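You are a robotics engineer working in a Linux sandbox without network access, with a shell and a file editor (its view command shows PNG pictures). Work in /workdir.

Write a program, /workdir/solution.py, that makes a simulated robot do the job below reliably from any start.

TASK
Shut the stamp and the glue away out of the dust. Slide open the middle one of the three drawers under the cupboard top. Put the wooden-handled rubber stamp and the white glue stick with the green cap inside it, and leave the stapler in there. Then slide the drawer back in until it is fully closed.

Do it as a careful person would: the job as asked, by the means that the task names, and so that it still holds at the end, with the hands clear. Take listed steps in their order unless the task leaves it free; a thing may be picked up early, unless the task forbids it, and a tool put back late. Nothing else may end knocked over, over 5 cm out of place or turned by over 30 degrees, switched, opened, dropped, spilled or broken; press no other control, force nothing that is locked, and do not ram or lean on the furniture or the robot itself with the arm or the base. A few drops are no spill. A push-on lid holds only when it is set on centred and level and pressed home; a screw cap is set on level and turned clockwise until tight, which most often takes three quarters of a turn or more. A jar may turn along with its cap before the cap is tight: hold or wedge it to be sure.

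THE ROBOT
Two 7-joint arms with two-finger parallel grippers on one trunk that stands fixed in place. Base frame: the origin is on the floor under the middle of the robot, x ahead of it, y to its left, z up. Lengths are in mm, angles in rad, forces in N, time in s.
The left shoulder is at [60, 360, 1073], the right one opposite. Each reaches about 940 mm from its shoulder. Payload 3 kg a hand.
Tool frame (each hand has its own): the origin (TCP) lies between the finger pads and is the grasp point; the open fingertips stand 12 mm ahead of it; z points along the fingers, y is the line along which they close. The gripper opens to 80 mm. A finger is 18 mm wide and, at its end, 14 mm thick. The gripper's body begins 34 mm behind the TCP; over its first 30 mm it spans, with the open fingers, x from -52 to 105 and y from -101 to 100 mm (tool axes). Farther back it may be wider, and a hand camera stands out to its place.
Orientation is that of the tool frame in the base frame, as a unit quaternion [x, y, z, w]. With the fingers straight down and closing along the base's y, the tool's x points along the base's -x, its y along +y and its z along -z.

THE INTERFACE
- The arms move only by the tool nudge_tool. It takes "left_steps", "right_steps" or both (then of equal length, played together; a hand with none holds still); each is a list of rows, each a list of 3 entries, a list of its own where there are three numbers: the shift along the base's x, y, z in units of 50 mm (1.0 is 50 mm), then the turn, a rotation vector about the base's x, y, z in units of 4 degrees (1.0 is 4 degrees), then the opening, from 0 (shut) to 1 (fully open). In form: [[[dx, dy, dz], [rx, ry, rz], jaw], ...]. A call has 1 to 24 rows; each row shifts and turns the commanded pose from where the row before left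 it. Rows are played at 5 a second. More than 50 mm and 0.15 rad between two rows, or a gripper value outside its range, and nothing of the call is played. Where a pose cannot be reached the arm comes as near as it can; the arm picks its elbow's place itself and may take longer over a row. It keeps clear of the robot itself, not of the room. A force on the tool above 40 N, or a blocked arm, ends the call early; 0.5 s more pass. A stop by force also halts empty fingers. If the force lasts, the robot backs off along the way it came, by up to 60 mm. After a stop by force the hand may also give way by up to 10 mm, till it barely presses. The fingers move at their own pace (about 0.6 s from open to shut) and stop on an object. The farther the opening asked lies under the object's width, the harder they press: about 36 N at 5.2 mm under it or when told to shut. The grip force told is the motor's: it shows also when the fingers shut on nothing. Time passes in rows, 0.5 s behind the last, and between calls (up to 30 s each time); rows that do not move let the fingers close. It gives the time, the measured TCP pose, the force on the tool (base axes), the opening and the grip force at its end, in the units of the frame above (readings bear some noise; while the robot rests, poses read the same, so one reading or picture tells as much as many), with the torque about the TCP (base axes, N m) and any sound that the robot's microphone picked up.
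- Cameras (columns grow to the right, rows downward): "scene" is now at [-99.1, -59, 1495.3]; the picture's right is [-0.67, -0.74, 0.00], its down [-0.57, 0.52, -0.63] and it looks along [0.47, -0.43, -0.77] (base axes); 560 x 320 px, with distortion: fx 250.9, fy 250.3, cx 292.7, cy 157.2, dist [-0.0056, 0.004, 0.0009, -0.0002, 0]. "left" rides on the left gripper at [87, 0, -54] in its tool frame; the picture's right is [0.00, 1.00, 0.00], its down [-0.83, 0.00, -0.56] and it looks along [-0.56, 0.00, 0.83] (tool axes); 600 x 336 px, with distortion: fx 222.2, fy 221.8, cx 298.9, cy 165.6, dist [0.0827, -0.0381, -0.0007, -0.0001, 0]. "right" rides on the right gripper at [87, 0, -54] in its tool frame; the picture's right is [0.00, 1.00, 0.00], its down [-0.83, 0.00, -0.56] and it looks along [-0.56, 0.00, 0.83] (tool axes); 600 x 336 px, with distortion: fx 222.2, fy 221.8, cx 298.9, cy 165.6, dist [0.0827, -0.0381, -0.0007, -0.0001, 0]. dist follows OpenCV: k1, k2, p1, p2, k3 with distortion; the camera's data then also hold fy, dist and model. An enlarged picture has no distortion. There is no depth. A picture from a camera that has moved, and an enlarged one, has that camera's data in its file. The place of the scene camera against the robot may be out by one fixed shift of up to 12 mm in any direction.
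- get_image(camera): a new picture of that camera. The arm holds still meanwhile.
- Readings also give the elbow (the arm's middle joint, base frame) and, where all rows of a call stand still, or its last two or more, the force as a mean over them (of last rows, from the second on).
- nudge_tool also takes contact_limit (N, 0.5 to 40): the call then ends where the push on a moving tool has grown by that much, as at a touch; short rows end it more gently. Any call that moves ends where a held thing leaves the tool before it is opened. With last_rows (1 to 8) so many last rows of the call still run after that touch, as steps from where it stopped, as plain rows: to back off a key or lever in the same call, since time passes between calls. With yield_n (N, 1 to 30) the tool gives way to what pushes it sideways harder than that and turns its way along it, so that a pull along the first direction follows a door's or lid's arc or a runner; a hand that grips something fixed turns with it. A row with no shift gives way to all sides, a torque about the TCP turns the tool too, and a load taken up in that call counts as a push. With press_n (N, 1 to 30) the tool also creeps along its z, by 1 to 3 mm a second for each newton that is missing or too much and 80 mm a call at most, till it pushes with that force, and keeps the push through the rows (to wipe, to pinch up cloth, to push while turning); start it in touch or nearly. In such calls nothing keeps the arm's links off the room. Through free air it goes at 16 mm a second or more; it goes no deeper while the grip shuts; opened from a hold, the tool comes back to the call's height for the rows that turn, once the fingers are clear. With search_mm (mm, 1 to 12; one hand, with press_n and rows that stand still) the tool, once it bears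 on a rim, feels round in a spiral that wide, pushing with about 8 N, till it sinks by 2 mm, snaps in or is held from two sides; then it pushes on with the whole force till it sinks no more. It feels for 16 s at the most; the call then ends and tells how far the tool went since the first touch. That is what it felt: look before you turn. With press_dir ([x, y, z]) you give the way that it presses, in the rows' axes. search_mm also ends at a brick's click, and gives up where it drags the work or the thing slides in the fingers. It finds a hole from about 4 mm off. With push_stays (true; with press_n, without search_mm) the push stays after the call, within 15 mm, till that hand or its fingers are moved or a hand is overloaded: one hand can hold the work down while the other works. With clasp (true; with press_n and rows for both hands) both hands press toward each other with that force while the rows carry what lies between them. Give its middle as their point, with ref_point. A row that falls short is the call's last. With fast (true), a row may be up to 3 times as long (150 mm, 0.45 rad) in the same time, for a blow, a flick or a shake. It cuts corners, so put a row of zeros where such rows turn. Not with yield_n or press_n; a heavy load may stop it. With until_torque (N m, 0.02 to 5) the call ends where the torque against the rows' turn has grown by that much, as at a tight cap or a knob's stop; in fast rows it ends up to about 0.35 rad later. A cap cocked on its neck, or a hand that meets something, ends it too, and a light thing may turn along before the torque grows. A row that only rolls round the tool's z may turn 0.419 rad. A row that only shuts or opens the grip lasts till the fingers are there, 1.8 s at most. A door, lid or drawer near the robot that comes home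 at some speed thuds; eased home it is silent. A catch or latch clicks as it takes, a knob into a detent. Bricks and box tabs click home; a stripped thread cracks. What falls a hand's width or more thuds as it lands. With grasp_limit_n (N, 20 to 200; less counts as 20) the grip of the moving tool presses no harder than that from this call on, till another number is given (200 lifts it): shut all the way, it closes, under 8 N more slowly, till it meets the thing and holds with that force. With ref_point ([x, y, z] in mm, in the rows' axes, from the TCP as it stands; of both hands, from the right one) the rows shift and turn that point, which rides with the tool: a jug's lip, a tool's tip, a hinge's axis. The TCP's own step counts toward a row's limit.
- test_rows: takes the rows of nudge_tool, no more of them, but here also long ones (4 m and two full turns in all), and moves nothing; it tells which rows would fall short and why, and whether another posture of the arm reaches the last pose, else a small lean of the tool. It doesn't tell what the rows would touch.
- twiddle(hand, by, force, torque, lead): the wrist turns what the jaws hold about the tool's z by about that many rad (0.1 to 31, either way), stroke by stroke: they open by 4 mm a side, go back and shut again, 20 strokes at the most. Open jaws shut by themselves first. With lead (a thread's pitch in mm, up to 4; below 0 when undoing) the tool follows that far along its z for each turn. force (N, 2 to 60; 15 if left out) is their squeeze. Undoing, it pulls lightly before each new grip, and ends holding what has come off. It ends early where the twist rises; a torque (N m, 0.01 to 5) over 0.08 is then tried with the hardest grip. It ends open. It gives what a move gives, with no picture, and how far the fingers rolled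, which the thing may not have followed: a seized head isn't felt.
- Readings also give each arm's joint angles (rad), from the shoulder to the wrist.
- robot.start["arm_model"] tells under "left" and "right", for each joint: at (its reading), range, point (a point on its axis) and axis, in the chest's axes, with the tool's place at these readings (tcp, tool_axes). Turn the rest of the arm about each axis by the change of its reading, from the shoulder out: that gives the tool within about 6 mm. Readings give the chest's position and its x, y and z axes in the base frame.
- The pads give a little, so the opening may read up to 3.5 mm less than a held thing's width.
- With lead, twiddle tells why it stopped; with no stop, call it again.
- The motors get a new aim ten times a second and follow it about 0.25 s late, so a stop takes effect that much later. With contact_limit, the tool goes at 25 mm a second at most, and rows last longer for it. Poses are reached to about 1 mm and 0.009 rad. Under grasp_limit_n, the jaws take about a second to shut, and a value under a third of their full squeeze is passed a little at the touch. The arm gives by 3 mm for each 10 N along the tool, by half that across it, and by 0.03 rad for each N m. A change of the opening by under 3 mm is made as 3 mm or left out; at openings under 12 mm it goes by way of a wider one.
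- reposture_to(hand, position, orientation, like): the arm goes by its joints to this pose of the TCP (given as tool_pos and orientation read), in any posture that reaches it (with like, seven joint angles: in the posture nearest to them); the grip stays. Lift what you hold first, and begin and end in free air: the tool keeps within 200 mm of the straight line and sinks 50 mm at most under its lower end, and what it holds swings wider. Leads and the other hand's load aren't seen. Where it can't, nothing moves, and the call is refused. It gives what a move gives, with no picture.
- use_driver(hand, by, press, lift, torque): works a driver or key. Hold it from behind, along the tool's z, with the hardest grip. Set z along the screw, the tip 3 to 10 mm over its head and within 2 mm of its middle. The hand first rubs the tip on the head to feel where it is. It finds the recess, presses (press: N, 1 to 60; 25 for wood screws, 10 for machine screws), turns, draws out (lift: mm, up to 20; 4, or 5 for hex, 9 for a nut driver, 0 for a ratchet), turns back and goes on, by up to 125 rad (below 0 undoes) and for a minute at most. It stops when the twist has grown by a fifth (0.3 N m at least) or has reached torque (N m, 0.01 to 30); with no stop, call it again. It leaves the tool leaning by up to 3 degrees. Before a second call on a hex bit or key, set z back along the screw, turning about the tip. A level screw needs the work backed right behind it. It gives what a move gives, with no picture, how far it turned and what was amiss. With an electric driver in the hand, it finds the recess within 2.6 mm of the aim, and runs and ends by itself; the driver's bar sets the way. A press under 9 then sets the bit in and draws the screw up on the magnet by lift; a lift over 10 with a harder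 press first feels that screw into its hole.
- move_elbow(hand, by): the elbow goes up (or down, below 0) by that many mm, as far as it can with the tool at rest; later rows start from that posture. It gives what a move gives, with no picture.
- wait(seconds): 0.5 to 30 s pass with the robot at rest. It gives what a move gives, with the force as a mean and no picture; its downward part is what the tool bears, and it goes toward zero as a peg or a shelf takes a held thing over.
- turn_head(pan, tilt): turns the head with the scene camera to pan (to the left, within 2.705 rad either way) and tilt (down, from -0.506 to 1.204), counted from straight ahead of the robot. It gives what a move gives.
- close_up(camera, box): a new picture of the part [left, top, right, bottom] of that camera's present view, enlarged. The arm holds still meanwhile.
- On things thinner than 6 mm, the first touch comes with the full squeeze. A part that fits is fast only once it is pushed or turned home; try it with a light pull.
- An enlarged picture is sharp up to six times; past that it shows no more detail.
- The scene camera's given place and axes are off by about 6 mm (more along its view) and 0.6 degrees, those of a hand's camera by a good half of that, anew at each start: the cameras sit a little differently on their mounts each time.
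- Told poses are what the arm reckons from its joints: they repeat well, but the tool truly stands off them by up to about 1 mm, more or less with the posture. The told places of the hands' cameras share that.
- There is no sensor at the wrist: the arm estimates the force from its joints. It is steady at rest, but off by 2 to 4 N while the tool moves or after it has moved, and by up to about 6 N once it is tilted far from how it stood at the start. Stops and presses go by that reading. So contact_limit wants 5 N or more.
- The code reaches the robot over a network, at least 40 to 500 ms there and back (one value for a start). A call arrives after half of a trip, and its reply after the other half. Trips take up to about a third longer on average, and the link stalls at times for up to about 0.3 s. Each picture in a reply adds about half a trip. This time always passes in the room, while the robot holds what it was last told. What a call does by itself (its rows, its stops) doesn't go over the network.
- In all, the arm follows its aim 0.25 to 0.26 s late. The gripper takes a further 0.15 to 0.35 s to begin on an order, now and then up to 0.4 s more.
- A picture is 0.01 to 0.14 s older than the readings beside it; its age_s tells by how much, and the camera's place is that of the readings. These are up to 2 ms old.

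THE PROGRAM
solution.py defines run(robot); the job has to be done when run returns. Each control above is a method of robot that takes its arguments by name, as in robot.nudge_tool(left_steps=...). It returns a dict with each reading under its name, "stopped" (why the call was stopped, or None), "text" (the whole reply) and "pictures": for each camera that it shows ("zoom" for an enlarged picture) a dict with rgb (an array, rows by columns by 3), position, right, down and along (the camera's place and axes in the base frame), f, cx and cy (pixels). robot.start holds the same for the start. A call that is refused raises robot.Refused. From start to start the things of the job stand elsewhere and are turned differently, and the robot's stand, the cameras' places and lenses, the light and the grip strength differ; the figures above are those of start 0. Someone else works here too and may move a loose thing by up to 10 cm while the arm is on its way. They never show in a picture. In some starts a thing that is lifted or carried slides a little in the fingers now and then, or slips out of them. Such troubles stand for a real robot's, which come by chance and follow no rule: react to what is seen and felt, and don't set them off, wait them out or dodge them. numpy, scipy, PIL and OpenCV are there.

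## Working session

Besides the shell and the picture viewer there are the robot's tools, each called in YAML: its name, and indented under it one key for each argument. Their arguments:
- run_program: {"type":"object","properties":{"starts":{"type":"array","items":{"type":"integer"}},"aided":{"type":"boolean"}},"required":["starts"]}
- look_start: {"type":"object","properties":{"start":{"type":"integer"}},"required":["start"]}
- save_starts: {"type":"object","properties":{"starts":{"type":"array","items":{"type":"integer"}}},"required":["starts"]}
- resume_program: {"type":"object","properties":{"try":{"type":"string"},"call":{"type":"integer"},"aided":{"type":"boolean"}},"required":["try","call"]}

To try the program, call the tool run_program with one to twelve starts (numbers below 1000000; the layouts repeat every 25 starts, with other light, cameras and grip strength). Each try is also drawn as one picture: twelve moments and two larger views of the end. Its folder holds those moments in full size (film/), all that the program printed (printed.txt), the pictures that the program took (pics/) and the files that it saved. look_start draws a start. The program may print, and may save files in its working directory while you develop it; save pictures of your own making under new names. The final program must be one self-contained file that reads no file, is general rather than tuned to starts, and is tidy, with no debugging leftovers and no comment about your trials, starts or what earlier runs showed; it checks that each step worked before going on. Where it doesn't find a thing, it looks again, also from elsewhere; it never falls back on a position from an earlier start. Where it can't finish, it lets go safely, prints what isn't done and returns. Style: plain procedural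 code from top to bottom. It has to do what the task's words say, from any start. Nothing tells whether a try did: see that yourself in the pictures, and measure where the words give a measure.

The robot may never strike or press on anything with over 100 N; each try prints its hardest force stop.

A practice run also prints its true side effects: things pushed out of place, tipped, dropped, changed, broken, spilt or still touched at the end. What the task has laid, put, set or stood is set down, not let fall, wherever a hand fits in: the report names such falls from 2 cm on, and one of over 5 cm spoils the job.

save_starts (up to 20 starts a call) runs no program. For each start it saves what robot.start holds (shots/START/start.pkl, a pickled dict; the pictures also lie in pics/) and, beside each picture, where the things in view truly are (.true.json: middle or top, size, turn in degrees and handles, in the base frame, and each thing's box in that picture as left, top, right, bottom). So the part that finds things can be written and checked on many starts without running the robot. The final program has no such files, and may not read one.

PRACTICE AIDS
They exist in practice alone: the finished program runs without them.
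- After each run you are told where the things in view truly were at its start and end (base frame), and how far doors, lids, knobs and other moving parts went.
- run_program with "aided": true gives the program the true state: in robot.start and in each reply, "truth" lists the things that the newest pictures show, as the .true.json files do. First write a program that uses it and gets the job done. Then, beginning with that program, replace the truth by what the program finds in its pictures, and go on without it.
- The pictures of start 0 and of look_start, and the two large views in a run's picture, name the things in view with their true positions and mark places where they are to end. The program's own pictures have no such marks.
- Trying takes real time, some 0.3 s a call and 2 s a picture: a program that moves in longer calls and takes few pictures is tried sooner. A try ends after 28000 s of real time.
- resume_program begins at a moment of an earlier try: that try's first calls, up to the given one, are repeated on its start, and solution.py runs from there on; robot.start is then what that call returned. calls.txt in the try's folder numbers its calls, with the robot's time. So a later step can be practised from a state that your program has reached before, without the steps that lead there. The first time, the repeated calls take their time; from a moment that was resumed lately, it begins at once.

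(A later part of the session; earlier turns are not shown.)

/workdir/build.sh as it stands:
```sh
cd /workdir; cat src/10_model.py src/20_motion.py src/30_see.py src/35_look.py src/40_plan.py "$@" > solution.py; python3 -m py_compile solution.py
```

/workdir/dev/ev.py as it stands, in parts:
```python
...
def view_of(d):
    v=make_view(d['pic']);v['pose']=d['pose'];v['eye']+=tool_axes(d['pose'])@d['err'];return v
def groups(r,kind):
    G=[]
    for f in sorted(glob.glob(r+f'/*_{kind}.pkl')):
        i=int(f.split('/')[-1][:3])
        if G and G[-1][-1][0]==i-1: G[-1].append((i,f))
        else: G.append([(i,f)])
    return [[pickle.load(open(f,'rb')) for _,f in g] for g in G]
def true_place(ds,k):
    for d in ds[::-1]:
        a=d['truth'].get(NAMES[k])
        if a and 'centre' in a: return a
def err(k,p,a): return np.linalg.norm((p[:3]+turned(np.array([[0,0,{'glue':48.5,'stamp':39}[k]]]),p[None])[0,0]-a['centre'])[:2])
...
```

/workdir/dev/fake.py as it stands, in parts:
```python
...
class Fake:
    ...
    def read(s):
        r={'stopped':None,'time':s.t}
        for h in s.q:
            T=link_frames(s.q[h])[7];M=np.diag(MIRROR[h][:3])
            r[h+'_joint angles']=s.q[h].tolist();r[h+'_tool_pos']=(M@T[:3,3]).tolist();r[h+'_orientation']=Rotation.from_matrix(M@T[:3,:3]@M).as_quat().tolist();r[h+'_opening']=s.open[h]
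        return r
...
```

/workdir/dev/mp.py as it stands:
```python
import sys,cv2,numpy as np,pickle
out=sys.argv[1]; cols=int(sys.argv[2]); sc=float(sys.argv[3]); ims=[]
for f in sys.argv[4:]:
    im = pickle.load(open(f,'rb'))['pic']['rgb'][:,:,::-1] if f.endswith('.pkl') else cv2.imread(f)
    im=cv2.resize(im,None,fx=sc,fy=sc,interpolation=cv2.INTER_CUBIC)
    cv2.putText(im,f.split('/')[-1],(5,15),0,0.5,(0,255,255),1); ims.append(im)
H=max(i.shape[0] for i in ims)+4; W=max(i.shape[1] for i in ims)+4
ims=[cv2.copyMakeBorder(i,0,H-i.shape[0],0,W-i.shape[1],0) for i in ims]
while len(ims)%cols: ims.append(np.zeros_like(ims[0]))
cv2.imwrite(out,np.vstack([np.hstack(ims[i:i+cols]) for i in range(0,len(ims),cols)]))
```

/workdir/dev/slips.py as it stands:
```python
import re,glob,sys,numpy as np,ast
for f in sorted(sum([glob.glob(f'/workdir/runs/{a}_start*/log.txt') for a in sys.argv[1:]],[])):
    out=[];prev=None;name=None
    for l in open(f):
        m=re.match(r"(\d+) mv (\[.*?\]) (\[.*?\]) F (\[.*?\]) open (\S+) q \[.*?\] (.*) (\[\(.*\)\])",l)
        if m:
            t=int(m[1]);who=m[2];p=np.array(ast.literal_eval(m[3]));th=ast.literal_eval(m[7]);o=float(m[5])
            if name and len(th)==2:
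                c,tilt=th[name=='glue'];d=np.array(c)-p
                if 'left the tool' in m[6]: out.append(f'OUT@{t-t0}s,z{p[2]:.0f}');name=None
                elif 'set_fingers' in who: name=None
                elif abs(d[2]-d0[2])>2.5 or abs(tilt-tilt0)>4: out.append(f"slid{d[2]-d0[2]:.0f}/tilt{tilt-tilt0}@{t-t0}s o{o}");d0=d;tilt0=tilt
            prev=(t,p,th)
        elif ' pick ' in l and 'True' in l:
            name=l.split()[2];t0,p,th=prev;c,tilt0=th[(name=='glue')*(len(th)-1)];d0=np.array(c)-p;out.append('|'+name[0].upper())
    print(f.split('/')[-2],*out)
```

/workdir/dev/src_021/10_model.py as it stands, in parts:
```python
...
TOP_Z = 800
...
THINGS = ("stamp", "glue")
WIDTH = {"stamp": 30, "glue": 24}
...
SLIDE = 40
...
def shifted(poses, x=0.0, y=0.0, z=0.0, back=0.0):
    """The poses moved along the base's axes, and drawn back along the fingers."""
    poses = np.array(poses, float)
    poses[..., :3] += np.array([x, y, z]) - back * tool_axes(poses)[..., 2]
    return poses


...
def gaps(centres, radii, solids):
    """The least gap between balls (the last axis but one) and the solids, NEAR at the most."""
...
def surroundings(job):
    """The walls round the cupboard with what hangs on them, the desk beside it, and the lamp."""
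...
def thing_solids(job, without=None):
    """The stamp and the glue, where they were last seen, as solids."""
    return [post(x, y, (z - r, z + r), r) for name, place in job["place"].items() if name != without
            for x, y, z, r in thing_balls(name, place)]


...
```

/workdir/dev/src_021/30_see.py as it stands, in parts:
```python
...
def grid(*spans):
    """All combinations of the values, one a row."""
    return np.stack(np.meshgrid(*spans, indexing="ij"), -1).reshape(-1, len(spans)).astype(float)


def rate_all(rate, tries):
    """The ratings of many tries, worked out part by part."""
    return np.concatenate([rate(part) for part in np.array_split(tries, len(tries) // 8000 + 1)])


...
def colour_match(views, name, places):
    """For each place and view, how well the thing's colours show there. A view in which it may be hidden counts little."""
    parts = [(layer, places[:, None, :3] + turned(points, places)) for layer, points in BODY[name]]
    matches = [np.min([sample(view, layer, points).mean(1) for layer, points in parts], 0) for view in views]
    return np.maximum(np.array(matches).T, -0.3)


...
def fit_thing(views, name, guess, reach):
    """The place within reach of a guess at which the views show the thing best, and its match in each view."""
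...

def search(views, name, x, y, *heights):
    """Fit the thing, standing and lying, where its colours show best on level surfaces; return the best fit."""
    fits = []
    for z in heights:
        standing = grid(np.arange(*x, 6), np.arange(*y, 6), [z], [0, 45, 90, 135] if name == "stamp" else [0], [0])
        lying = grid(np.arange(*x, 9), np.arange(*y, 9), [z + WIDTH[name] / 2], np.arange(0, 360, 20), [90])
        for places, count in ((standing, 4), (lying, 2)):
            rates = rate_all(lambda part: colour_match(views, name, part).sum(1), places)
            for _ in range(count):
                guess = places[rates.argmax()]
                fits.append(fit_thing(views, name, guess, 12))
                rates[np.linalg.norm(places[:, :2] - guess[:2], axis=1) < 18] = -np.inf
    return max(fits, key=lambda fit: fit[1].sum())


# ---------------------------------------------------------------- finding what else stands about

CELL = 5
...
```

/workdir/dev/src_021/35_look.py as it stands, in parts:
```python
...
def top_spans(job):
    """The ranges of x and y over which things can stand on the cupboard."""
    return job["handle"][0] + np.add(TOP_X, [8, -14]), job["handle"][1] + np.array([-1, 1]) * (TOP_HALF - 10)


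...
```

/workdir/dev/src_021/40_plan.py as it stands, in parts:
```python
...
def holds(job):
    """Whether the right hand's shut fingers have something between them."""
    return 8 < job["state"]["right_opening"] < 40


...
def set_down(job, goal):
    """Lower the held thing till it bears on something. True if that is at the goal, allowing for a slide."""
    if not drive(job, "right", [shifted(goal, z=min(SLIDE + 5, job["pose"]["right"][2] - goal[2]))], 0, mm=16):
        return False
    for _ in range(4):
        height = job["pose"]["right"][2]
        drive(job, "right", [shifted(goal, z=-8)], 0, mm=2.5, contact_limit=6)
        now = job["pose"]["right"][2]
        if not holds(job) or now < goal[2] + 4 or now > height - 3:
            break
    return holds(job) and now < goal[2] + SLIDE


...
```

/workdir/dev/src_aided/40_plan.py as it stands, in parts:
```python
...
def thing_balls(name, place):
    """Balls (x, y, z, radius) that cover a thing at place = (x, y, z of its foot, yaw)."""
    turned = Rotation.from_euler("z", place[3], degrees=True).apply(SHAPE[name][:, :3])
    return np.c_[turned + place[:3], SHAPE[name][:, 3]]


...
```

run_program:
  starts: [27,11,52,54,59,62,66,67]
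  aided: true

```text
start 27: the program ran to its end; ended at 376 s after 152 calls; force stops 0; side effects: none; picture: runs/021_start27/film.png
truly, at the start (base frame, mm): middle cupboard drawer middle [761.0, -245.0, 685.0], slid to 0.0 (shut 0.0, open 290.0); rubber stamp middle [930.0, -108.0, 839.0], turned -148.0 degrees; glue stick middle [881.0, -237.0, 848.0], turned -34.0 degrees; parcel scale tare button middle [621.0, -75.0, 819.0], slid to -0.0 (shut 0.0, open 2.0); parcel scale middle [707.0, -20.0, 809.0], turned -90.0 degrees; tape dispenser middle [690.0, -270.0, 836.0], turned -90.0 degrees; desk lamp middle [831.0, -500.0, 1028.0], turned -90.0 degrees; left cupboard drawer middle [759.0, -11.0, 685.0], slid to 0.0 (shut 0.0, open 290.0); right cupboard drawer middle [759.0, -479.0, 685.0], slid to 0.0 (shut 0.0, open 290.0)
truly, at the end (base frame, mm): middle cupboard drawer middle [761.0, -245.0, 685.0], slid to 0.0 (shut 0.0, open 290.0); rubber stamp middle [756.0, -304.0, 688.0], turned -178.0 degrees; parcel scale tare button middle [621.0, -75.0, 819.0], slid to -0.0 (shut 0.0, open 2.0); tape dispenser middle [690.0, -270.0, 836.0], turned -90.0 degrees; parcel scale middle [707.0, -20.0, 809.0], turned -90.0 degrees
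truly, parts that move: middle cupboard drawer slides from 0 (shut) to 290 (open) mm: 0 at the start, 0 to 278.1 on the way, 0 at the end; parcel scale tare button slides from 0 (shut) to 2 (open) mm: -0 at the start, -0 to -0 on the way, -0 at the end; left cupboard drawer slides from 0 (shut) to 290 (open) mm: 0 at the start, 0 to 0 on the way, 0 at the end; right cupboard drawer slides from 0 (shut) to 290 (open) mm: 0 at the start, 0 to 0 on the way, 0 at the end; left cupboard door turns from 0 (shut) to 90 (open) degrees: 0 at the start, 0 to 0 on the way, 0 at the end; right cupboard door turns from 0 (shut) to 90 (open) degrees: 0 at the start, 0 to 0 on the way, 0 at the end; stapler arm turns from 0 (shut) to 9 (open) degrees: -0 at the start, -0 to -0 on the way, -0 at the end; desk lamp switch slides from 0 (shut) to 2 (open) mm: -0 at the start, -0 to -0 on the way, -0 at the end
G in-1; S rest-1; S in-1; shut True 0.7 t 372

start 11: the program ran to its end; ended at 289 s after 126 calls; force stops 0; side effects: none; picture: runs/021_start11/film.png
truly, at the start (base frame, mm): middle cupboard drawer middle [711.0, -195.0, 685.0], slid to 0.0 (shut 0.0, open 290.0); rubber stamp middle [806.0, -167.0, 839.0], turned 80.0 degrees; glue stick middle [777.0, -282.0, 848.0], turned -53.0 degrees; parcel scale tare button middle [650.0, -25.0, 819.0], slid to -0.0 (shut 0.0, open 2.0); parcel scale middle [736.0, 30.0, 809.0], turned -90.0 degrees; tape dispenser middle [640.0, -220.0, 836.0], turned -90.0 degrees; left cupboard drawer middle [709.0, 39.0, 685.0], slid to 0.0 (shut 0.0, open 290.0); desk lamp middle [781.0, -450.0, 1028.0], turned -90.0 degrees
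truly, at the end (base frame, mm): middle cupboard drawer middle [711.0, -195.0, 685.0], slid to 0.0 (shut 0.0, open 290.0); glue stick middle [706.0, -253.0, 697.0], turned -39.0 degrees; tape dispenser middle [640.0, -220.0, 836.0], turned -90.0 degrees; parcel scale tare button middle [650.0, -25.0, 819.0], slid to -0.0 (shut 0.0, open 2.0)
truly, parts that move: middle cupboard drawer slides from 0 (shut) to 290 (open) mm: 0 at the start, 0 to 278.4 on the way, 0 at the end; parcel scale tare button slides from 0 (shut) to 2 (open) mm: -0 at the start, -0 to -0 on the way, -0 at the end; left cupboard drawer slides from 0 (shut) to 290 (open) mm: 0 at the start, 0 to 0 on the way, 0 at the end; right cupboard drawer slides from 0 (shut) to 290 (open) mm: 0 at the start, 0 to 0 on the way, 0 at the end; left cupboard door turns from 0 (shut) to 90 (open) degrees: 0 at the start, 0 to 0 on the way, 0 at the end; right cupboard door turns from 0 (shut) to 90 (open) degrees: 0 at the start, 0 to 0 on the way, 0 at the end; stapler arm turns from 0 (shut) to 9 (open) degrees: -0 at the start, -0 to -0 on the way, -0 at the end; desk lamp switch slides from 0 (shut) to 2 (open) mm: -0 at the start, -0 to -0 on the way, -0 at the end
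G in+1; S in+0; shut True 0.3 t 286

start 52: the program ran to its end; ended at 332 s after 153 calls; force stops 0; side effects: none; picture: runs/021_start52/film.png
truly, at the start (base frame, mm): middle cupboard drawer middle [761.0, -245.0, 685.0], slid to 0.0 (shut 0.0, open 290.0); rubber stamp middle [930.0, -108.0, 839.0], turned -148.0 degrees; glue stick middle [881.0, -237.0, 848.0], turned -34.0 degrees; parcel scale tare button middle [621.0, -75.0, 819.0], slid to -0.0 (shut 0.0, open 2.0); parcel scale middle [707.0, -20.0, 809.0], turned -90.0 degrees; tape dispenser middle [690.0, -270.0, 836.0], turned -90.0 degrees; left cupboard drawer middle [759.0, -11.0, 685.0], slid to 0.0 (shut 0.0, open 290.0)
truly, at the end (base frame, mm): middle cupboard drawer middle [761.0, -245.0, 685.0], slid to 0.0 (shut 0.0, open 290.0); rubber stamp middle [752.0, -303.0, 688.0], turned 169.0 degrees; parcel scale tare button middle [621.0, -75.0, 819.0], slid to -0.0 (shut 0.0, open 2.0); tape dispenser middle [690.0, -270.0, 836.0], turned -90.0 degrees; parcel scale middle [707.0, -20.0, 809.0], turned -90.0 degrees
truly, parts that move: middle cupboard drawer slides from 0 (shut) to 290 (open) mm: 0 at the start, 0 to 276.4 on the way, 0 at the end; parcel scale tare button slides from 0 (shut) to 2 (open) mm: -0 at the start, -0 to -0 on the way, -0 at the end; left cupboard drawer slides from 0 (shut) to 290 (open) mm: 0 at the start, 0 to 0 on the way, 0 at the end; right cupboard drawer slides from 0 (shut) to 290 (open) mm: 0 at the start, 0 to 0 on the way, 0 at the end; left cupboard door turns from 0 (shut) to 90 (open) degrees: 0 at the start, 0 to 0 on the way, 0 at the end; right cupboard door turns from 0 (shut) to 90 (open) degrees: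 0 at the start, 0 to 0 on the way, 0 at the end; stapler arm turns from 0 (shut) to 9 (open) degrees: -0 at the start, -0 to -0 on the way, -0 at the end; desk lamp switch slides from 0 (shut) to 2 (open) mm: -0 at the start, -0 to -0 on the way, -0 at the end
G in-0; S rest-2; S in-1; shut True 0.6 t 329

start 54: the program ran to its end; ended at 282 s after 126 calls; force stops 0; side effects: none; picture: runs/021_start54/film.png
truly, at the start (base frame, mm): middle cupboard drawer middle [711.0, -195.0, 685.0], slid to 0.0 (shut 0.0, open 290.0); rubber stamp middle [703.0, -46.0, 839.0], turned -134.0 degrees; glue stick middle [775.0, -23.0, 848.0], turned 41.0 degrees; tape dispenser middle [640.0, -220.0, 836.0], turned -90.0 degrees; parcel scale tare button middle [604.0, 54.0, 819.0], slid to -0.0 (shut 0.0, open 2.0); desk lamp middle [781.0, -450.0, 1028.0], turned -90.0 degrees; parcel scale middle [690.0, 109.0, 809.0], turned -90.0 degrees; right cupboard drawer middle [708.0, -429.0, 685.0], slid to 0.0 (shut 0.0, open 290.0); desk lamp switch middle [853.0, -497.0, 822.0], slid to -0.0 (shut 0.0, open 2.0)
truly, at the end (base frame, mm): middle cupboard drawer middle [711.0, -195.0, 685.0], slid to 0.0 (shut 0.0, open 290.0); rubber stamp middle [705.0, -254.0, 688.0], turned 167.0 degrees; glue stick middle [705.0, -134.0, 697.0], turned 39.0 degrees; tape dispenser middle [640.0, -220.0, 836.0], turned -90.0 degrees; parcel scale tare button middle [604.0, 54.0, 819.0], slid to -0.0 (shut 0.0, open 2.0)
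truly, parts that move: middle cupboard drawer slides from 0 (shut) to 290 (open) mm: 0 at the start, 0 to 277.4 on the way, 0 at the end; parcel scale tare button slides from 0 (shut) to 2 (open) mm: -0 at the start, -0 to -0 on the way, -0 at the end; right cupboard drawer slides from 0 (shut) to 290 (open) mm: 0 at the start, 0 to 0 on the way, 0 at the end; desk lamp switch slides from 0 (shut) to 2 (open) mm: -0 at the start, -0 to -0 on the way, -0 at the end; left cupboard drawer slides from 0 (shut) to 290 (open) mm: 0 at the start, 0 to 0 on the way, 0 at the end; left cupboard door turns from 0 (shut) to 90 (open) degrees: 0 at the start, 0 to 0 on the way, 0 at the end; right cupboard door turns from 0 (shut) to 90 (open) degrees: 0 at the start, 0 to 0 on the way, 0 at the end; stapler arm turns from 0 (shut) to 9 (open) degrees: -0 at the start, -0 to -0 on the way, -0 at the end
S in+0; G in+31; shut True 0.6 t 279

start 59: the program ran to its end; ended at 361 s after 180 calls; force stops 0; side effects: none; picture: runs/021_start59/film.png
truly, at the start (base frame, mm): middle cupboard drawer middle [711.0, -195.0, 685.0], slid to 0.0 (shut 0.0, open 290.0); rubber stamp middle [585.0, -27.0, 839.0], turned -125.0 degrees; glue stick middle [825.0, -84.0, 848.0], turned -40.0 degrees; parcel scale tare button middle [604.0, 52.0, 819.0], slid to -0.0 (shut 0.0, open 2.0); parcel scale middle [690.0, 107.0, 809.0], turned -90.0 degrees; tape dispenser middle [640.0, -220.0, 836.0], turned -90.0 degrees; left cupboard drawer middle [709.0, 38.0, 685.0], slid to 0.0 (shut 0.0, open 290.0); owl pouch middle [727.0, 336.0, 759.0], its own corners [[614.0, 418.0, 762.0], [609.0, 272.0, 766.0], [649.0, 247.0, 761.0], [914.0, 331.0, 762.0]], 98%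 lying open
truly, at the end (base frame, mm): middle cupboard drawer middle [711.0, -195.0, 685.0], slid to 0.1 (shut 0.0, open 290.0); rubber stamp middle [705.0, -250.0, 688.0], turned -170.0 degrees; glue stick middle [641.0, -46.0, 848.0], turned 174.0 degrees; tape dispenser middle [640.0, -220.0, 836.0], turned -90.0 degrees; parcel scale tare button middle [604.0, 52.0, 819.0], slid to -0.0 (shut 0.0, open 2.0)
truly, parts that move: middle cupboard drawer slides from 0 (shut) to 290 (open) mm: 0 at the start, 0 to 277.2 on the way, 0.1 at the end; parcel scale tare button slides from 0 (shut) to 2 (open) mm: -0 at the start, -0 to -0 on the way, -0 at the end; left cupboard drawer slides from 0 (shut) to 290 (open) mm: 0 at the start, 0 to 0 on the way, 0 at the end; right cupboard drawer slides from 0 (shut) to 290 (open) mm: 0 at the start, 0 to 0 on the way, 0 at the end; left cupboard door turns from 0 (shut) to 90 (open) degrees: 0 at the start, 0 to 0 on the way, 0 at the end; right cupboard door turns from 0 (shut) to 90 (open) degrees: 0 at the start, 0 to 0 on the way, 0 at the end; stapler arm turns from 0 (shut) to 9 (open) degrees: -0 at the start, -0 to -0 on the way, -0 at the end; desk lamp switch slides from 0 (shut) to 2 (open) mm: -0 at the start, -0 to -0 on the way, -0 at the end
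S in-1; G   STOP 173.4 ['drive', 'move_thing', 'fill_drawer'] [606.2, -114.1, 981.9] stopped in row 10 (right hand): the held thing left the tool; the commanded pose is now the measured one
  SOUND 173.4 ['drive', 'move_thing', 'fill_drawer'] ['heard: thud']
G rest-8;   SOUND 342.8 ['drive', 'slide_by_handle', 'shut_drawer'] ['heard: thud']
shut True 0.3 t 358
Not done: the glue was not seen in the drawer.

start 62: the program ran to its end; ended at 315 s after 148 calls; force stops 0; side effects: none; picture: runs/021_start62/film.png
truly, at the start (base frame, mm): middle cupboard drawer middle [711.0, -295.0, 685.0], slid to 0.0 (shut 0.0, open 290.0); rubber stamp middle [936.0, -251.0, 839.0], turned 68.0 degrees; glue stick middle [719.0, -262.0, 848.0], turned 68.0 degrees; parcel scale tare button middle [552.0, -125.0, 819.0], slid to -0.0 (shut 0.0, open 2.0); parcel scale middle [638.0, -70.0, 809.0], turned -90.0 degrees; tape dispenser middle [640.0, -320.0, 836.0], turned -90.0 degrees; left cupboard drawer middle [709.0, -61.0, 685.0], slid to 0.0 (shut 0.0, open 290.0); desk lamp middle [781.0, -550.0, 1028.0], turned -90.0 degrees
truly, at the end (base frame, mm): middle cupboard drawer middle [711.0, -295.0, 685.0], slid to 0.0 (shut 0.0, open 290.0); rubber stamp middle [705.0, -238.0, 688.0], turned 24.0 degrees; glue stick middle [704.0, -354.0, 697.0], turned 143.0 degrees; parcel scale tare button middle [552.0, -125.0, 819.0], slid to -0.0 (shut 0.0, open 2.0); tape dispenser middle [640.0, -320.0, 836.0], turned -90.0 degrees; parcel scale middle [638.0, -70.0, 809.0], turned -90.0 degrees
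truly, parts that move: middle cupboard drawer slides from 0 (shut) to 290 (open) mm: 0 at the start, 0 to 278.4 on the way, 0 at the end; parcel scale tare button slides from 0 (shut) to 2 (open) mm: -0 at the start, -0 to -0 on the way, -0 at the end; left cupboard drawer slides from 0 (shut) to 290 (open) mm: 0 at the start, 0 to 0 on the way, 0 at the end; right cupboard drawer slides from 0 (shut) to 290 (open) mm: 0 at the start, 0 to 0 on the way, 0 at the end; left cupboard door turns from 0 (shut) to 90 (open) degrees: 0 at the start, 0 to 0 on the way, 0 at the end; right cupboard door turns from 0 (shut) to 90 (open) degrees: 0 at the start, 0 to 0 on the way, 0 at the end; stapler arm turns from 0 (shut) to 9 (open) degrees: -0 at the start, -0 to -0 on the way, -0 at the end; desk lamp switch slides from 0 (shut) to 2 (open) mm: -0 at the start, -0 to -0 on the way, -0 at the end
G in+0; S rest-3; S in+0; shut True 0.1 t 312

start 66: the program ran to its end; ended at 292 s after 129 calls; force stops 0; side effects: none; picture: runs/021_start66/film.png
truly, at the start (base frame, mm): middle cupboard drawer middle [811.0, -195.0, 685.0], slid to 0.0 (shut 0.0, open 290.0); rubber stamp middle [834.0, -73.0, 839.0], turned 157.0 degrees; glue stick middle [705.0, -88.0, 848.0], turned -178.0 degrees; parcel scale tare button middle [704.0, 38.0, 819.0], slid to -0.0 (shut 0.0, open 2.0); parcel scale middle [790.0, 93.0, 809.0], turned -90.0 degrees; tape dispenser middle [740.0, -220.0, 836.0], turned -90.0 degrees
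truly, at the end (base frame, mm): middle cupboard drawer middle [811.0, -195.0, 685.0], slid to 0.2 (shut 0.0, open 290.0); rubber stamp middle [821.0, -139.0, 688.0], turned -144.0 degrees; glue stick middle [805.0, -252.0, 697.0], turned -178.0 degrees; tape dispenser middle [740.0, -220.0, 836.0], turned -90.0 degrees; parcel scale tare button middle [704.0, 38.0, 819.0], slid to -0.0 (shut 0.0, open 2.0)
truly, parts that move: middle cupboard drawer slides from 0 (shut) to 290 (open) mm: 0 at the start, 0 to 277.9 on the way, 0.2 at the end; parcel scale tare button slides from 0 (shut) to 2 (open) mm: -0 at the start, -0 to -0 on the way, -0 at the end; right cupboard drawer slides from 0 (shut) to 290 (open) mm: 0 at the start, 0 to 0 on the way, 0 at the end; left cupboard drawer slides from 0 (shut) to 290 (open) mm: 0 at the start, 0 to 0 on the way, 0 at the end; left cupboard door turns from 0 (shut) to 90 (open) degrees: 0 at the start, 0 to 0 on the way, 0 at the end; right cupboard door turns from 0 (shut) to 90 (open) degrees: 0 at the start, 0 to 0 on the way, 0 at the end; stapler arm turns from 0 (shut) to 9 (open) degrees: -0 at the start, -0 to -0 on the way, -0 at the end; desk lamp switch slides from 0 (shut) to 2 (open) mm: -0 at the start, -0 to -0 on the way, -0 at the end
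G in-0; S in-2; shut True 0.8 t 288

start 67: the program ran to its end; ended at 346 s after 153 calls; force stops 0; side effects: none; picture: runs/021_start67/film.png
truly, at the start (base frame, mm): middle cupboard drawer middle [761.0, -245.0, 685.0], slid to 0.0 (shut 0.0, open 290.0); rubber stamp middle [918.0, -75.0, 839.0], turned 140.0 degrees; glue stick middle [772.0, -370.0, 848.0], turned -95.0 degrees; parcel scale tare button middle [654.0, -122.0, 819.0], slid to -0.0 (shut 0.0, open 2.0); parcel scale middle [740.0, -67.0, 809.0], turned -90.0 degrees; tape dispenser middle [690.0, -270.0, 836.0], turned -90.0 degrees; left cupboard drawer middle [759.0, -11.0, 685.0], slid to 0.0 (shut 0.0, open 290.0)
truly, at the end (base frame, mm): middle cupboard drawer middle [761.0, -245.0, 685.0], slid to 0.0 (shut 0.0, open 290.0); rubber stamp middle [768.0, -304.0, 688.0], turned -175.0 degrees; glue stick middle [756.0, -184.0, 697.0], turned 55.0 degrees; parcel scale tare button middle [654.0, -122.0, 819.0], slid to -0.0 (shut 0.0, open 2.0); tape dispenser middle [690.0, -270.0, 836.0], turned -90.0 degrees; parcel scale middle [740.0, -67.0, 809.0], turned -90.0 degrees
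truly, parts that move: middle cupboard drawer slides from 0 (shut) to 290 (open) mm: 0 at the start, 0 to 277.3 on the way, 0 at the end; parcel scale tare button slides from 0 (shut) to 2 (open) mm: -0 at the start, -0 to -0 on the way, -0 at the end; left cupboard drawer slides from 0 (shut) to 290 (open) mm: 0 at the start, 0 to 0 on the way, 0 at the end; right cupboard drawer slides from 0 (shut) to 290 (open) mm: 0 at the start, 0 to 0 on the way, 0 at the end; left cupboard door turns from 0 (shut) to 90 (open) degrees: 0 at the start, 0 to 0 on the way, 0 at the end; right cupboard door turns from 0 (shut) to 90 (open) degrees: 0 at the start, 0 to 0 on the way, 0 at the end; stapler arm turns from 0 (shut) to 9 (open) degrees: -0 at the start, -0 to -0 on the way, -0 at the end; desk lamp switch slides from 0 (shut) to 2 (open) mm: -0 at the start, -0 to -0 on the way, -0 at the end
G in-0; S rest+0; S in-0; shut True 0.5 t 343
```

```bash
cd /workdir && grep -v ' mv ' runs/021_start59/log.txt | cut -c1-220 | grep -v 'search still_there' | tail -16; awk '$1>=225 && $1<=262' runs/021_start59/log.txt | grep ' mv ' | sed -E 's/q \[[^]]*\]//' | cut -c1-260 | head -20; python3 dev/slips.py 021
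```

```text
164 still glue True err [-1.9 -0.9  0.5] 40 tilt 0
169 pick glue True 24.3
191 search survey glue [616.5  69.1 812.   12.   90. ] 0.47 0.00 0.38 0.55 err [-10.4  55.6  -1. ] -3 tilt 90
204 search survey glue [611.3  70.1 812.   16.   90. ] 0.59 0.00 0.28 0.49 0.68 0.61 0.36 0.56 err [-12.3  57.5  -1. ] 1 tilt 90
204 clutter 8 [171.5 291.  811.  115.   67.5  11.   -0. ] [116.5 -24.  811.   77.5  35.   11.   90. ] [371.5 273.5 811.   55.   40.   11.   90. ] [114.  -21.5 837.   75.   32.5  37.   90. ]
210 plan glue ([632.0, -3.0, 818.0, -74.0, 0.0, -40.0], [648.0, -35.0, 876.0, 150.0, 0.0, 50.0], 4, 76)
216 still glue True err [-12.3  56.7  -1. ] 1 tilt 90
218 still glue True err [-12.3  56.7  -1. ] 1 tilt 90
223 pick glue True 24.0
240 down True -8.0
264 search survey glue [559.5  75.1 800.    0.    0. ] 0.00 0.00 0.00 0.03 err [-81.5 121.1   0.5] 6 tilt 180
277 search survey glue [ 595.9 -563.3  812.   285.    90. ] 0.06 0.00 0.00 0.03 0.04 0.00 0.00 0.00 err [ -91.9 -529.9  -36. ] -69 tilt 180
277 clutter 8 [169.  288.5 811.  117.5  70.   11.   -0. ] [116.5 -24.  811.   77.5  35.   11.  -90. ] [371.5 271.  811.   57.5  40.   11.   90. ] [114.  -21.5 837.   75.   32.5  37.   90. ]
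287 search look_in_drawer glue [ 304.5 -271.3  661.   -15.    90. ] 0.08 0.15 err [-349.  -272.2 -187. ] -9 tilt 180
287 stapler [ 439.  -196.4    0. ] [438.0, -195.0, 665.0]
358 measure True [ 529.5 -194.6] 0.25
225 mv ['drive', 'rise', 'move_thing'] [631.4, -3.5, 926.0] F [-0.7, -1.6, -0.3] open 24.0  None [([429.0, -250.0, 688.0], 0), ([637.0, -30.0, 915.0], 89)]
230 mv ['drive', 'move_thing', 'fill_drawer'] [641.0, -22.3, 926.4] F [-1.3, -2.0, -1.4] open 24.0  None [([429.0, -250.0, 688.0], 0), ([656.0, -4.0, 940.0], 142)]
234 mv ['drive', 'move_thing', 'fill_drawer'] [648.0, -36.0, 926.0] F [-1.6, -0.7, -2.1] open 23.7  None [([429.0, -250.0, 688.0], 0), ([639.0, -31.0, 951.0], 179)]
235 mv ['drive', 'set_down', 'g'] [648.0, -36.1, 920.7] F [-1.8, -0.7, -1.6] open 23.7  None [([429.0, -250.0, 688.0], 0), ([639.0, -31.0, 946.0], 179)]
240 mv ['drive', 'set_down', 'g'] [648.1, -36.2, 868.4] F [-2.0, -1.4, -1.6] open 23.7  None [([429.0, -250.0, 688.0], 0), ([639.0, -31.0, 893.0], 179)]
242 mv ['set_fingers', 'move_thing', 'fill_drawer'] [648.1, -36.2, 868.4] F [-2.1, -1.5, -1.0] open 41.6  None [([429.0, -250.0, 688.0], 0), ([643.0, -44.0, 849.0], 180)]
244 mv ['drive', 'rise', 'move_thing'] [648.1, -36.9, 934.8] F [-0.8, 0.0, -0.7] open 41.6  None [([429.0, -250.0, 688.0], 0), ([641.0, -47.0, 849.0], 180)]
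249 mv ['drive', 'go', 'travel'] [478.0, -187.5, 1038.6] F [1.2, 0.0, 0.6] open 79.7  None [([429.0, -250.0, 688.0], 0), ([641.0, -46.0, 848.0], 180)]
250 mv ['drive', 'go', 'travel'] [440.9, -220.7, 1060.9] F [0.1, -0.3, -1.6] open 79.7  None [([429.0, -250.0, 688.0], 0), ([641.0, -46.0, 848.0], 180)]
253 mv ['settle_at_home', 'go_home', 'survey'] [439.9, -220.1, 1060.1] F [-0.7, 0.9, 0.6] open 79.7  None [([429.0, -250.0, 688.0], 0), ([641.0, -46.0, 848.0], 180)]
254 mv ['drive', 'go', 'travel'] [549.2, -254.8, 1040.5] F [-0.7, 1.0, -0.1] open 79.7  None [([429.0, -250.0, 688.0], 0), ([641.0, -46.0, 848.0], 180)]
257 mv ['drive', 'go', 'travel'] [699.1, -154.7, 1010.2] F [-0.1, 0.8, -0.7] open 79.7  None [([429.0, -250.0, 688.0], 0), ([641.0, -46.0, 848.0], 180)]
260 mv ['drive', 'go', 'travel'] [649.0, -43.8, 1039.4] F [-0.6, -0.3, -0.4] open 79.7  None [([429.0, -250.0, 688.0], 0), ([641.0, -46.0, 848.0], 180)]
021_start11 |G |S
021_start27 |G |S |S
021_start52 |G |S |S
021_start54 |S |G slid-27/tilt0@1s o23.9 slid-6/tilt0@5s o23.8
021_start59 |S |G OUT@4s,z982 |G slid24/tilt52@7s o24.0 slid11/tilt37@11s o23.7
021_start62 |G |S slid4/tilt0@7s o23.3 |S
021_start66 |G |S
021_start67 |G |S |S
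```

```bash
cd /workdir && ls runs/021_start59 | tr '\n' ' ' | cut -c1-900; python3 dev/mp.py dev/a.png 2 1.2 runs/021_start59/0{20,22,25,29}_*.pkl
```

```text
001_find_drawers.pkl 002_find_drawers.pkl 003_measure_drawer.pkl 004_look_in_drawer.pkl 005_look_in_drawer.pkl 006_survey.pkl 007_survey.pkl 008_survey.pkl 009_survey.pkl 010_still_there.pkl 011_still_there.pkl 012_look_in_drawer.pkl 013_look_in_drawer.pkl 014_survey.pkl 015_survey.pkl 016_survey.pkl 017_survey.pkl 018_still_there.pkl 019_still_there.pkl 020_survey.pkl 021_survey.pkl 022_survey.pkl 023_survey.pkl 024_survey.pkl 025_survey.pkl 026_survey.pkl 027_survey.pkl 028_still_there.pkl 029_still_there.pkl 030_survey.pkl 031_survey.pkl 032_survey.pkl 033_survey.pkl 034_survey.pkl 035_survey.pkl 036_survey.pkl 037_survey.pkl 038_look_in_drawer.pkl 039_look_in_drawer.pkl 040_measure_drawer.pkl calls.txt film film.png log.txt pics printed.txt solution.py 
```

View /workdir/dev/a.png

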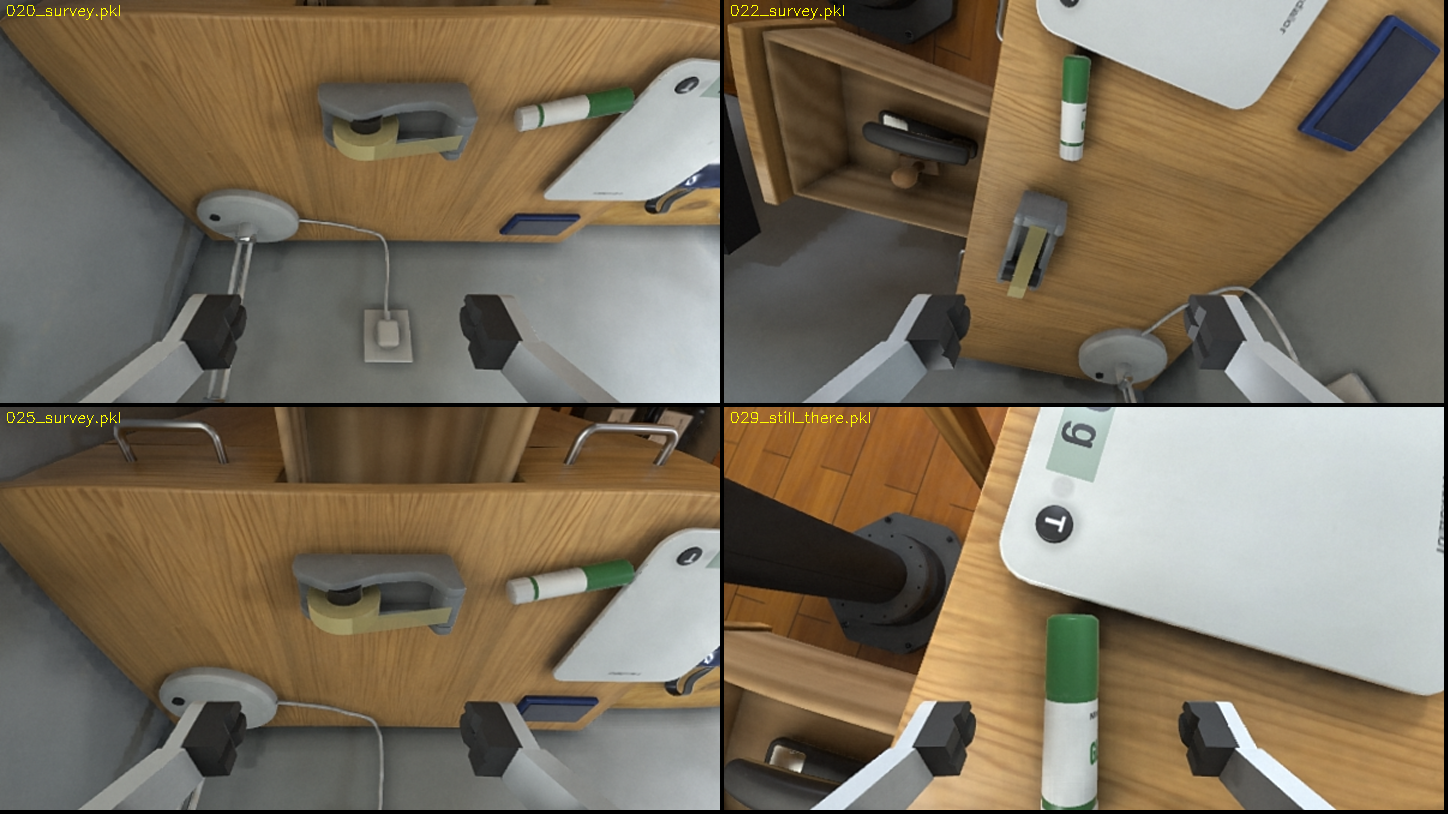

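```bash
cd /workdir && python3 - <<'E'
p='src/30_see.py';s=open(p).read()
old=s[s.index('def search('):s.index('# ---------------------------------------------------------------- finding what else')]
new='''def search(views, name, x, y, *heights):
    """Fit the thing where its colours show best on level surfaces, standing and lying each way; return the best fit."""
    fits = []
    for z in heights:
        standing = grid(np.arange(*x, 6), np.arange(*y, 6), [z], [0, 45, 90, 135] if name == "stamp" else [0], [0])
        lying = [(grid(np.arange(*x, 9), np.arange(*y, 9), [z + WIDTH[name] / 2], [yaw, yaw + 20], [90]), 1)
                 for yaw in range(0, 360, 40)]
        for places, count in [(standing, 4)] + lying:
            rates = rate_all(lambda part: colour_match(views, name, part).sum(1), places)
            for _ in range(count):
                guess = places[rates.argmax()]
                fits.append(fit_thing(views, name, guess, 12))
                rates[np.linalg.norm(places[:, :2] - guess[:2], axis=1) < 18] = -np.inf
    return max(fits, key=lambda fit: fit[1].sum())


'''
s=s.replace(old,new);open(p,'w').write(s)
E
cat > dev/ev3.py <<'E'
# every stored survey in which a thing lies
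exec(open('/workdir/dev/ev.py').read())
for r in sorted(glob.glob('/workdir/runs/01[5-7]*')+glob.glob('/workdir/runs/0[2-9]*')):
    for ds in groups(r,'survey'):
        for k in THINGS:
            a=true_place(ds,k)
            if a and a['tilt']>20 and a['centre'][2]>790:
                t=time.time();p,m=search([view_of(d) for d in ds[:4]],k,*top_spans(ds[0]),TOP_Z);print(r.split('/')[-1],k,a['tilt'],p[4],f'err {err(k,p,a):.1f}',*[f'{v:.2f}' for v in m],f'{time.time()-t:.1f}s',flush=True)
E
export OMP_NUM_THREADS=1; (python3 dev/ev3.py > /tmp/c.txt & python3 dev/ev.py 0/1 > /tmp/a.txt; wait); cat /tmp/c.txt /tmp/a.txt
```

```text
016_start27 glue 90 90.0 err 0.0 0.81 0.90 0.77 0.84 1.2s
016_start27 glue 90 90.0 err 1.7 0.74 0.54 0.76 0.22 1.1s
016_start27 glue 90 90.0 err 0.0 0.85 0.86 0.78 0.84 1.1s
016_start42 stamp 89 90.0 err 4.9 0.54 0.65 0.44 0.27 1.7s
016_start44 glue 90 90.0 err 5.8 0.45 0.70 0.64 0.62 1.1s
016_start44 glue 90 90.0 err 5.1 0.54 0.68 0.66 0.59 1.1s
016_start44 glue 90 90.0 err 3.1 0.84 0.90 0.82 0.93 1.1s
016_start44 glue 90 90.0 err 3.4 0.87 0.89 0.68 0.84 1.1s
017_start44 stamp 89 90.0 err 2.2 0.33 0.51 0.65 0.73 2.0s
017_start44 stamp 89 90.0 err 3.6 0.21 0.36 0.09 0.12 2.0s
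020_start27 stamp 89 90.0 err 2.5 0.58 0.64 0.39 0.32 2.0s
021_start59 glue 90 90.0 err 2.5 0.62 0.00 0.78 0.90 1.3s
021_start59 glue 180 90.0 err 407.0 0.03 0.00 0.02 0.12 1.2s
015_start0 s 1.3 77/72/70/68 g 0.6 99/92/82/79 |in s 1.3 77/75 |in g 1.4 101/102
015_start1 s 1.7 72/71/67/56 g 1.3 96/87/83/57 |in s 1.5 88/76 |in g 0.7 103/101
020_start2 s 1.3 74/73/69/63 g 0.6 90/79/76/22 |in s 0.9 69/68 |in g 0.6 101/99
020_start4 s 1.1 82/74/72/71 g 1.1 101/96/91/68 |in s 2.4 79/76 |in g 0.0 101/93
015_start9 s 2.1 79/57/3/0 g 2.5 104/94/85/77 |in s 0.8 90/80 |in g 1.4 96/94
021_start11 s 3.5 77/61/58/53 g 3.2 98/85/71/66 |in s 1.3 81/88 |in g 1.5 104/106
020_start12 s 1.2 77/72/70/21 g 1.0 100/99/94/92 |in s 1.6 94/87 |in g 1.7 105/100
020_start15 s 0.5 78/71/66 g 0.9 101/100/0 |in s 0.6 90/80 |in g 0.3 105/106
021_start27 s 2.1 77/77/75/66 g 1.8 92/84/81/15 |in s 1.0 78/79 |in g 1.7 104/99
016_start28 s 3.8 55/47/31/11 g 1.9 85/85/78/67 |in s 1.0 86/76 |in g 2.2 102/99
016_start35 s 1.7 73/64/62/53 g 0.8 89/81/80/9 |in s 2.1 72/72 |in g 0.4 100/96
016_start36 s 2.1 70/69/62/49 g 1.5 90/84/80/57 |in s 1.7 85/85 |in g 1.7 106/107
016_start37 s 1.4 84/79/75/26 g 0.1 115/107/98/90 |in s 1.6 80/77 |in g 0.3 103/96
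016_start38 s 0.5 69/67/59/4 g 1.5 100/96/91/80 |in s 0.8 86/84 |in g 0.5 101/102
016_start39 s 2.9 67/66/63/60 g 3.9 87/83/78/22 |in s 0.4 73/81 |in g 1.1 100/100
016_start40 s 1.3 71/70/64 g 0.7 101/101/0 |in s 1.5 77/72 |in g 0.4 100/101
016_start41 s 4.6 73/64/61/50 g 3.2 98/91/59/0 |in s 2.0 79/72 |in g 3.4 99/98
020_start42 s 5.4 80/78/73/61 g 2.0 97/88/82/81 |in s 0.5 86/78 |in g 2.9 100/97
016_start43 s 1.7 76/73/72/68 g 0.6 103/98/93/92 |in s 0.5 84/80 |in g 0.7 102/105
020_start44 s 1.2 72/61/25/-7 g 1.7 101/94/91/88 |in s 1.9 69/74 |in g 2.1 102/101
021_start52 s 3.7 78/65/63/61 g 3.6 95/79/74/14 |in s 3.2 80/70 |in g 4.2 104/93
021_start54 s 2.7 71/68/67/66 g 3.3 102/87/83/75 |in s 2.1 81/77 |in g 2.0 98/90
021_start59 s 2.2 87/73/50/0 g 1.5 105/92/87/78 |in s 1.3 78/80 |in g nan 17/19
021_start62 s 1.1 82/74/72/25 g 0.4 114/100/96/94 |in s 0.7 94/89 |in g 1.7 103/105
021_start66 s 1.3 75/72/68/62 g 1.5 100/99/84/0 |in s 0.5 79/71 |in g 1.7 105/105
021_start67 s 1.8 79/74/73/64 g 2.3 103/96/79/63 |in s 2.6 76/80 |in g 2.5 104/93
```

```bash
cd /workdir && python3 - <<'E'
p='src/40_plan.py';s=open(p).read()
s=s.replace('''[shifted(goal, z=-8)], 0, mm=2.5, contact_limit=6)''','''[shifted(goal, z=-15)], 0, mm=2.5, contact_limit=6)''')
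s=s.replace("return holds(job) and now < goal[2] + SLIDE","return holds(job) and -13 < now - goal[2] < SLIDE")
open(p,'w').write(s)
E
cat > dev/exp_move.py <<'E'

# emulate a thing that was moved after the survey: falsify its believed place once
_survey2=survey; DONE=set()
def survey(job,names):
    _survey2(job,names)
    rng=np.random.default_rng(int(abs(job['handle'].sum())))
    n=sorted([n for n in names if n in job['place']],key=lambda n:job['place'][n][0])[0]
    if n not in DONE:
        DONE.add(n)
        for _ in range(200):
            a=rng.uniform(0,6.3);p=job['place'][n].copy();p[:2]+=rng.choice([12,25,50,95])*np.array([np.cos(a),np.sin(a)]);b=thing_balls(n,p)
            if gaps(b[None,:,:3],b[:,3],job['clutter']+surroundings(job)+thing_solids(job,n))[0]>10 and 70<p[0]-job['handle'][0]<380:
                print('FAKE',n,p[:2]-job['place'][n][:2]);job['place'][n]=p;break
E
sh build.sh dev/hooks.py dev/exp_move.py
```

```text
(no output)
```

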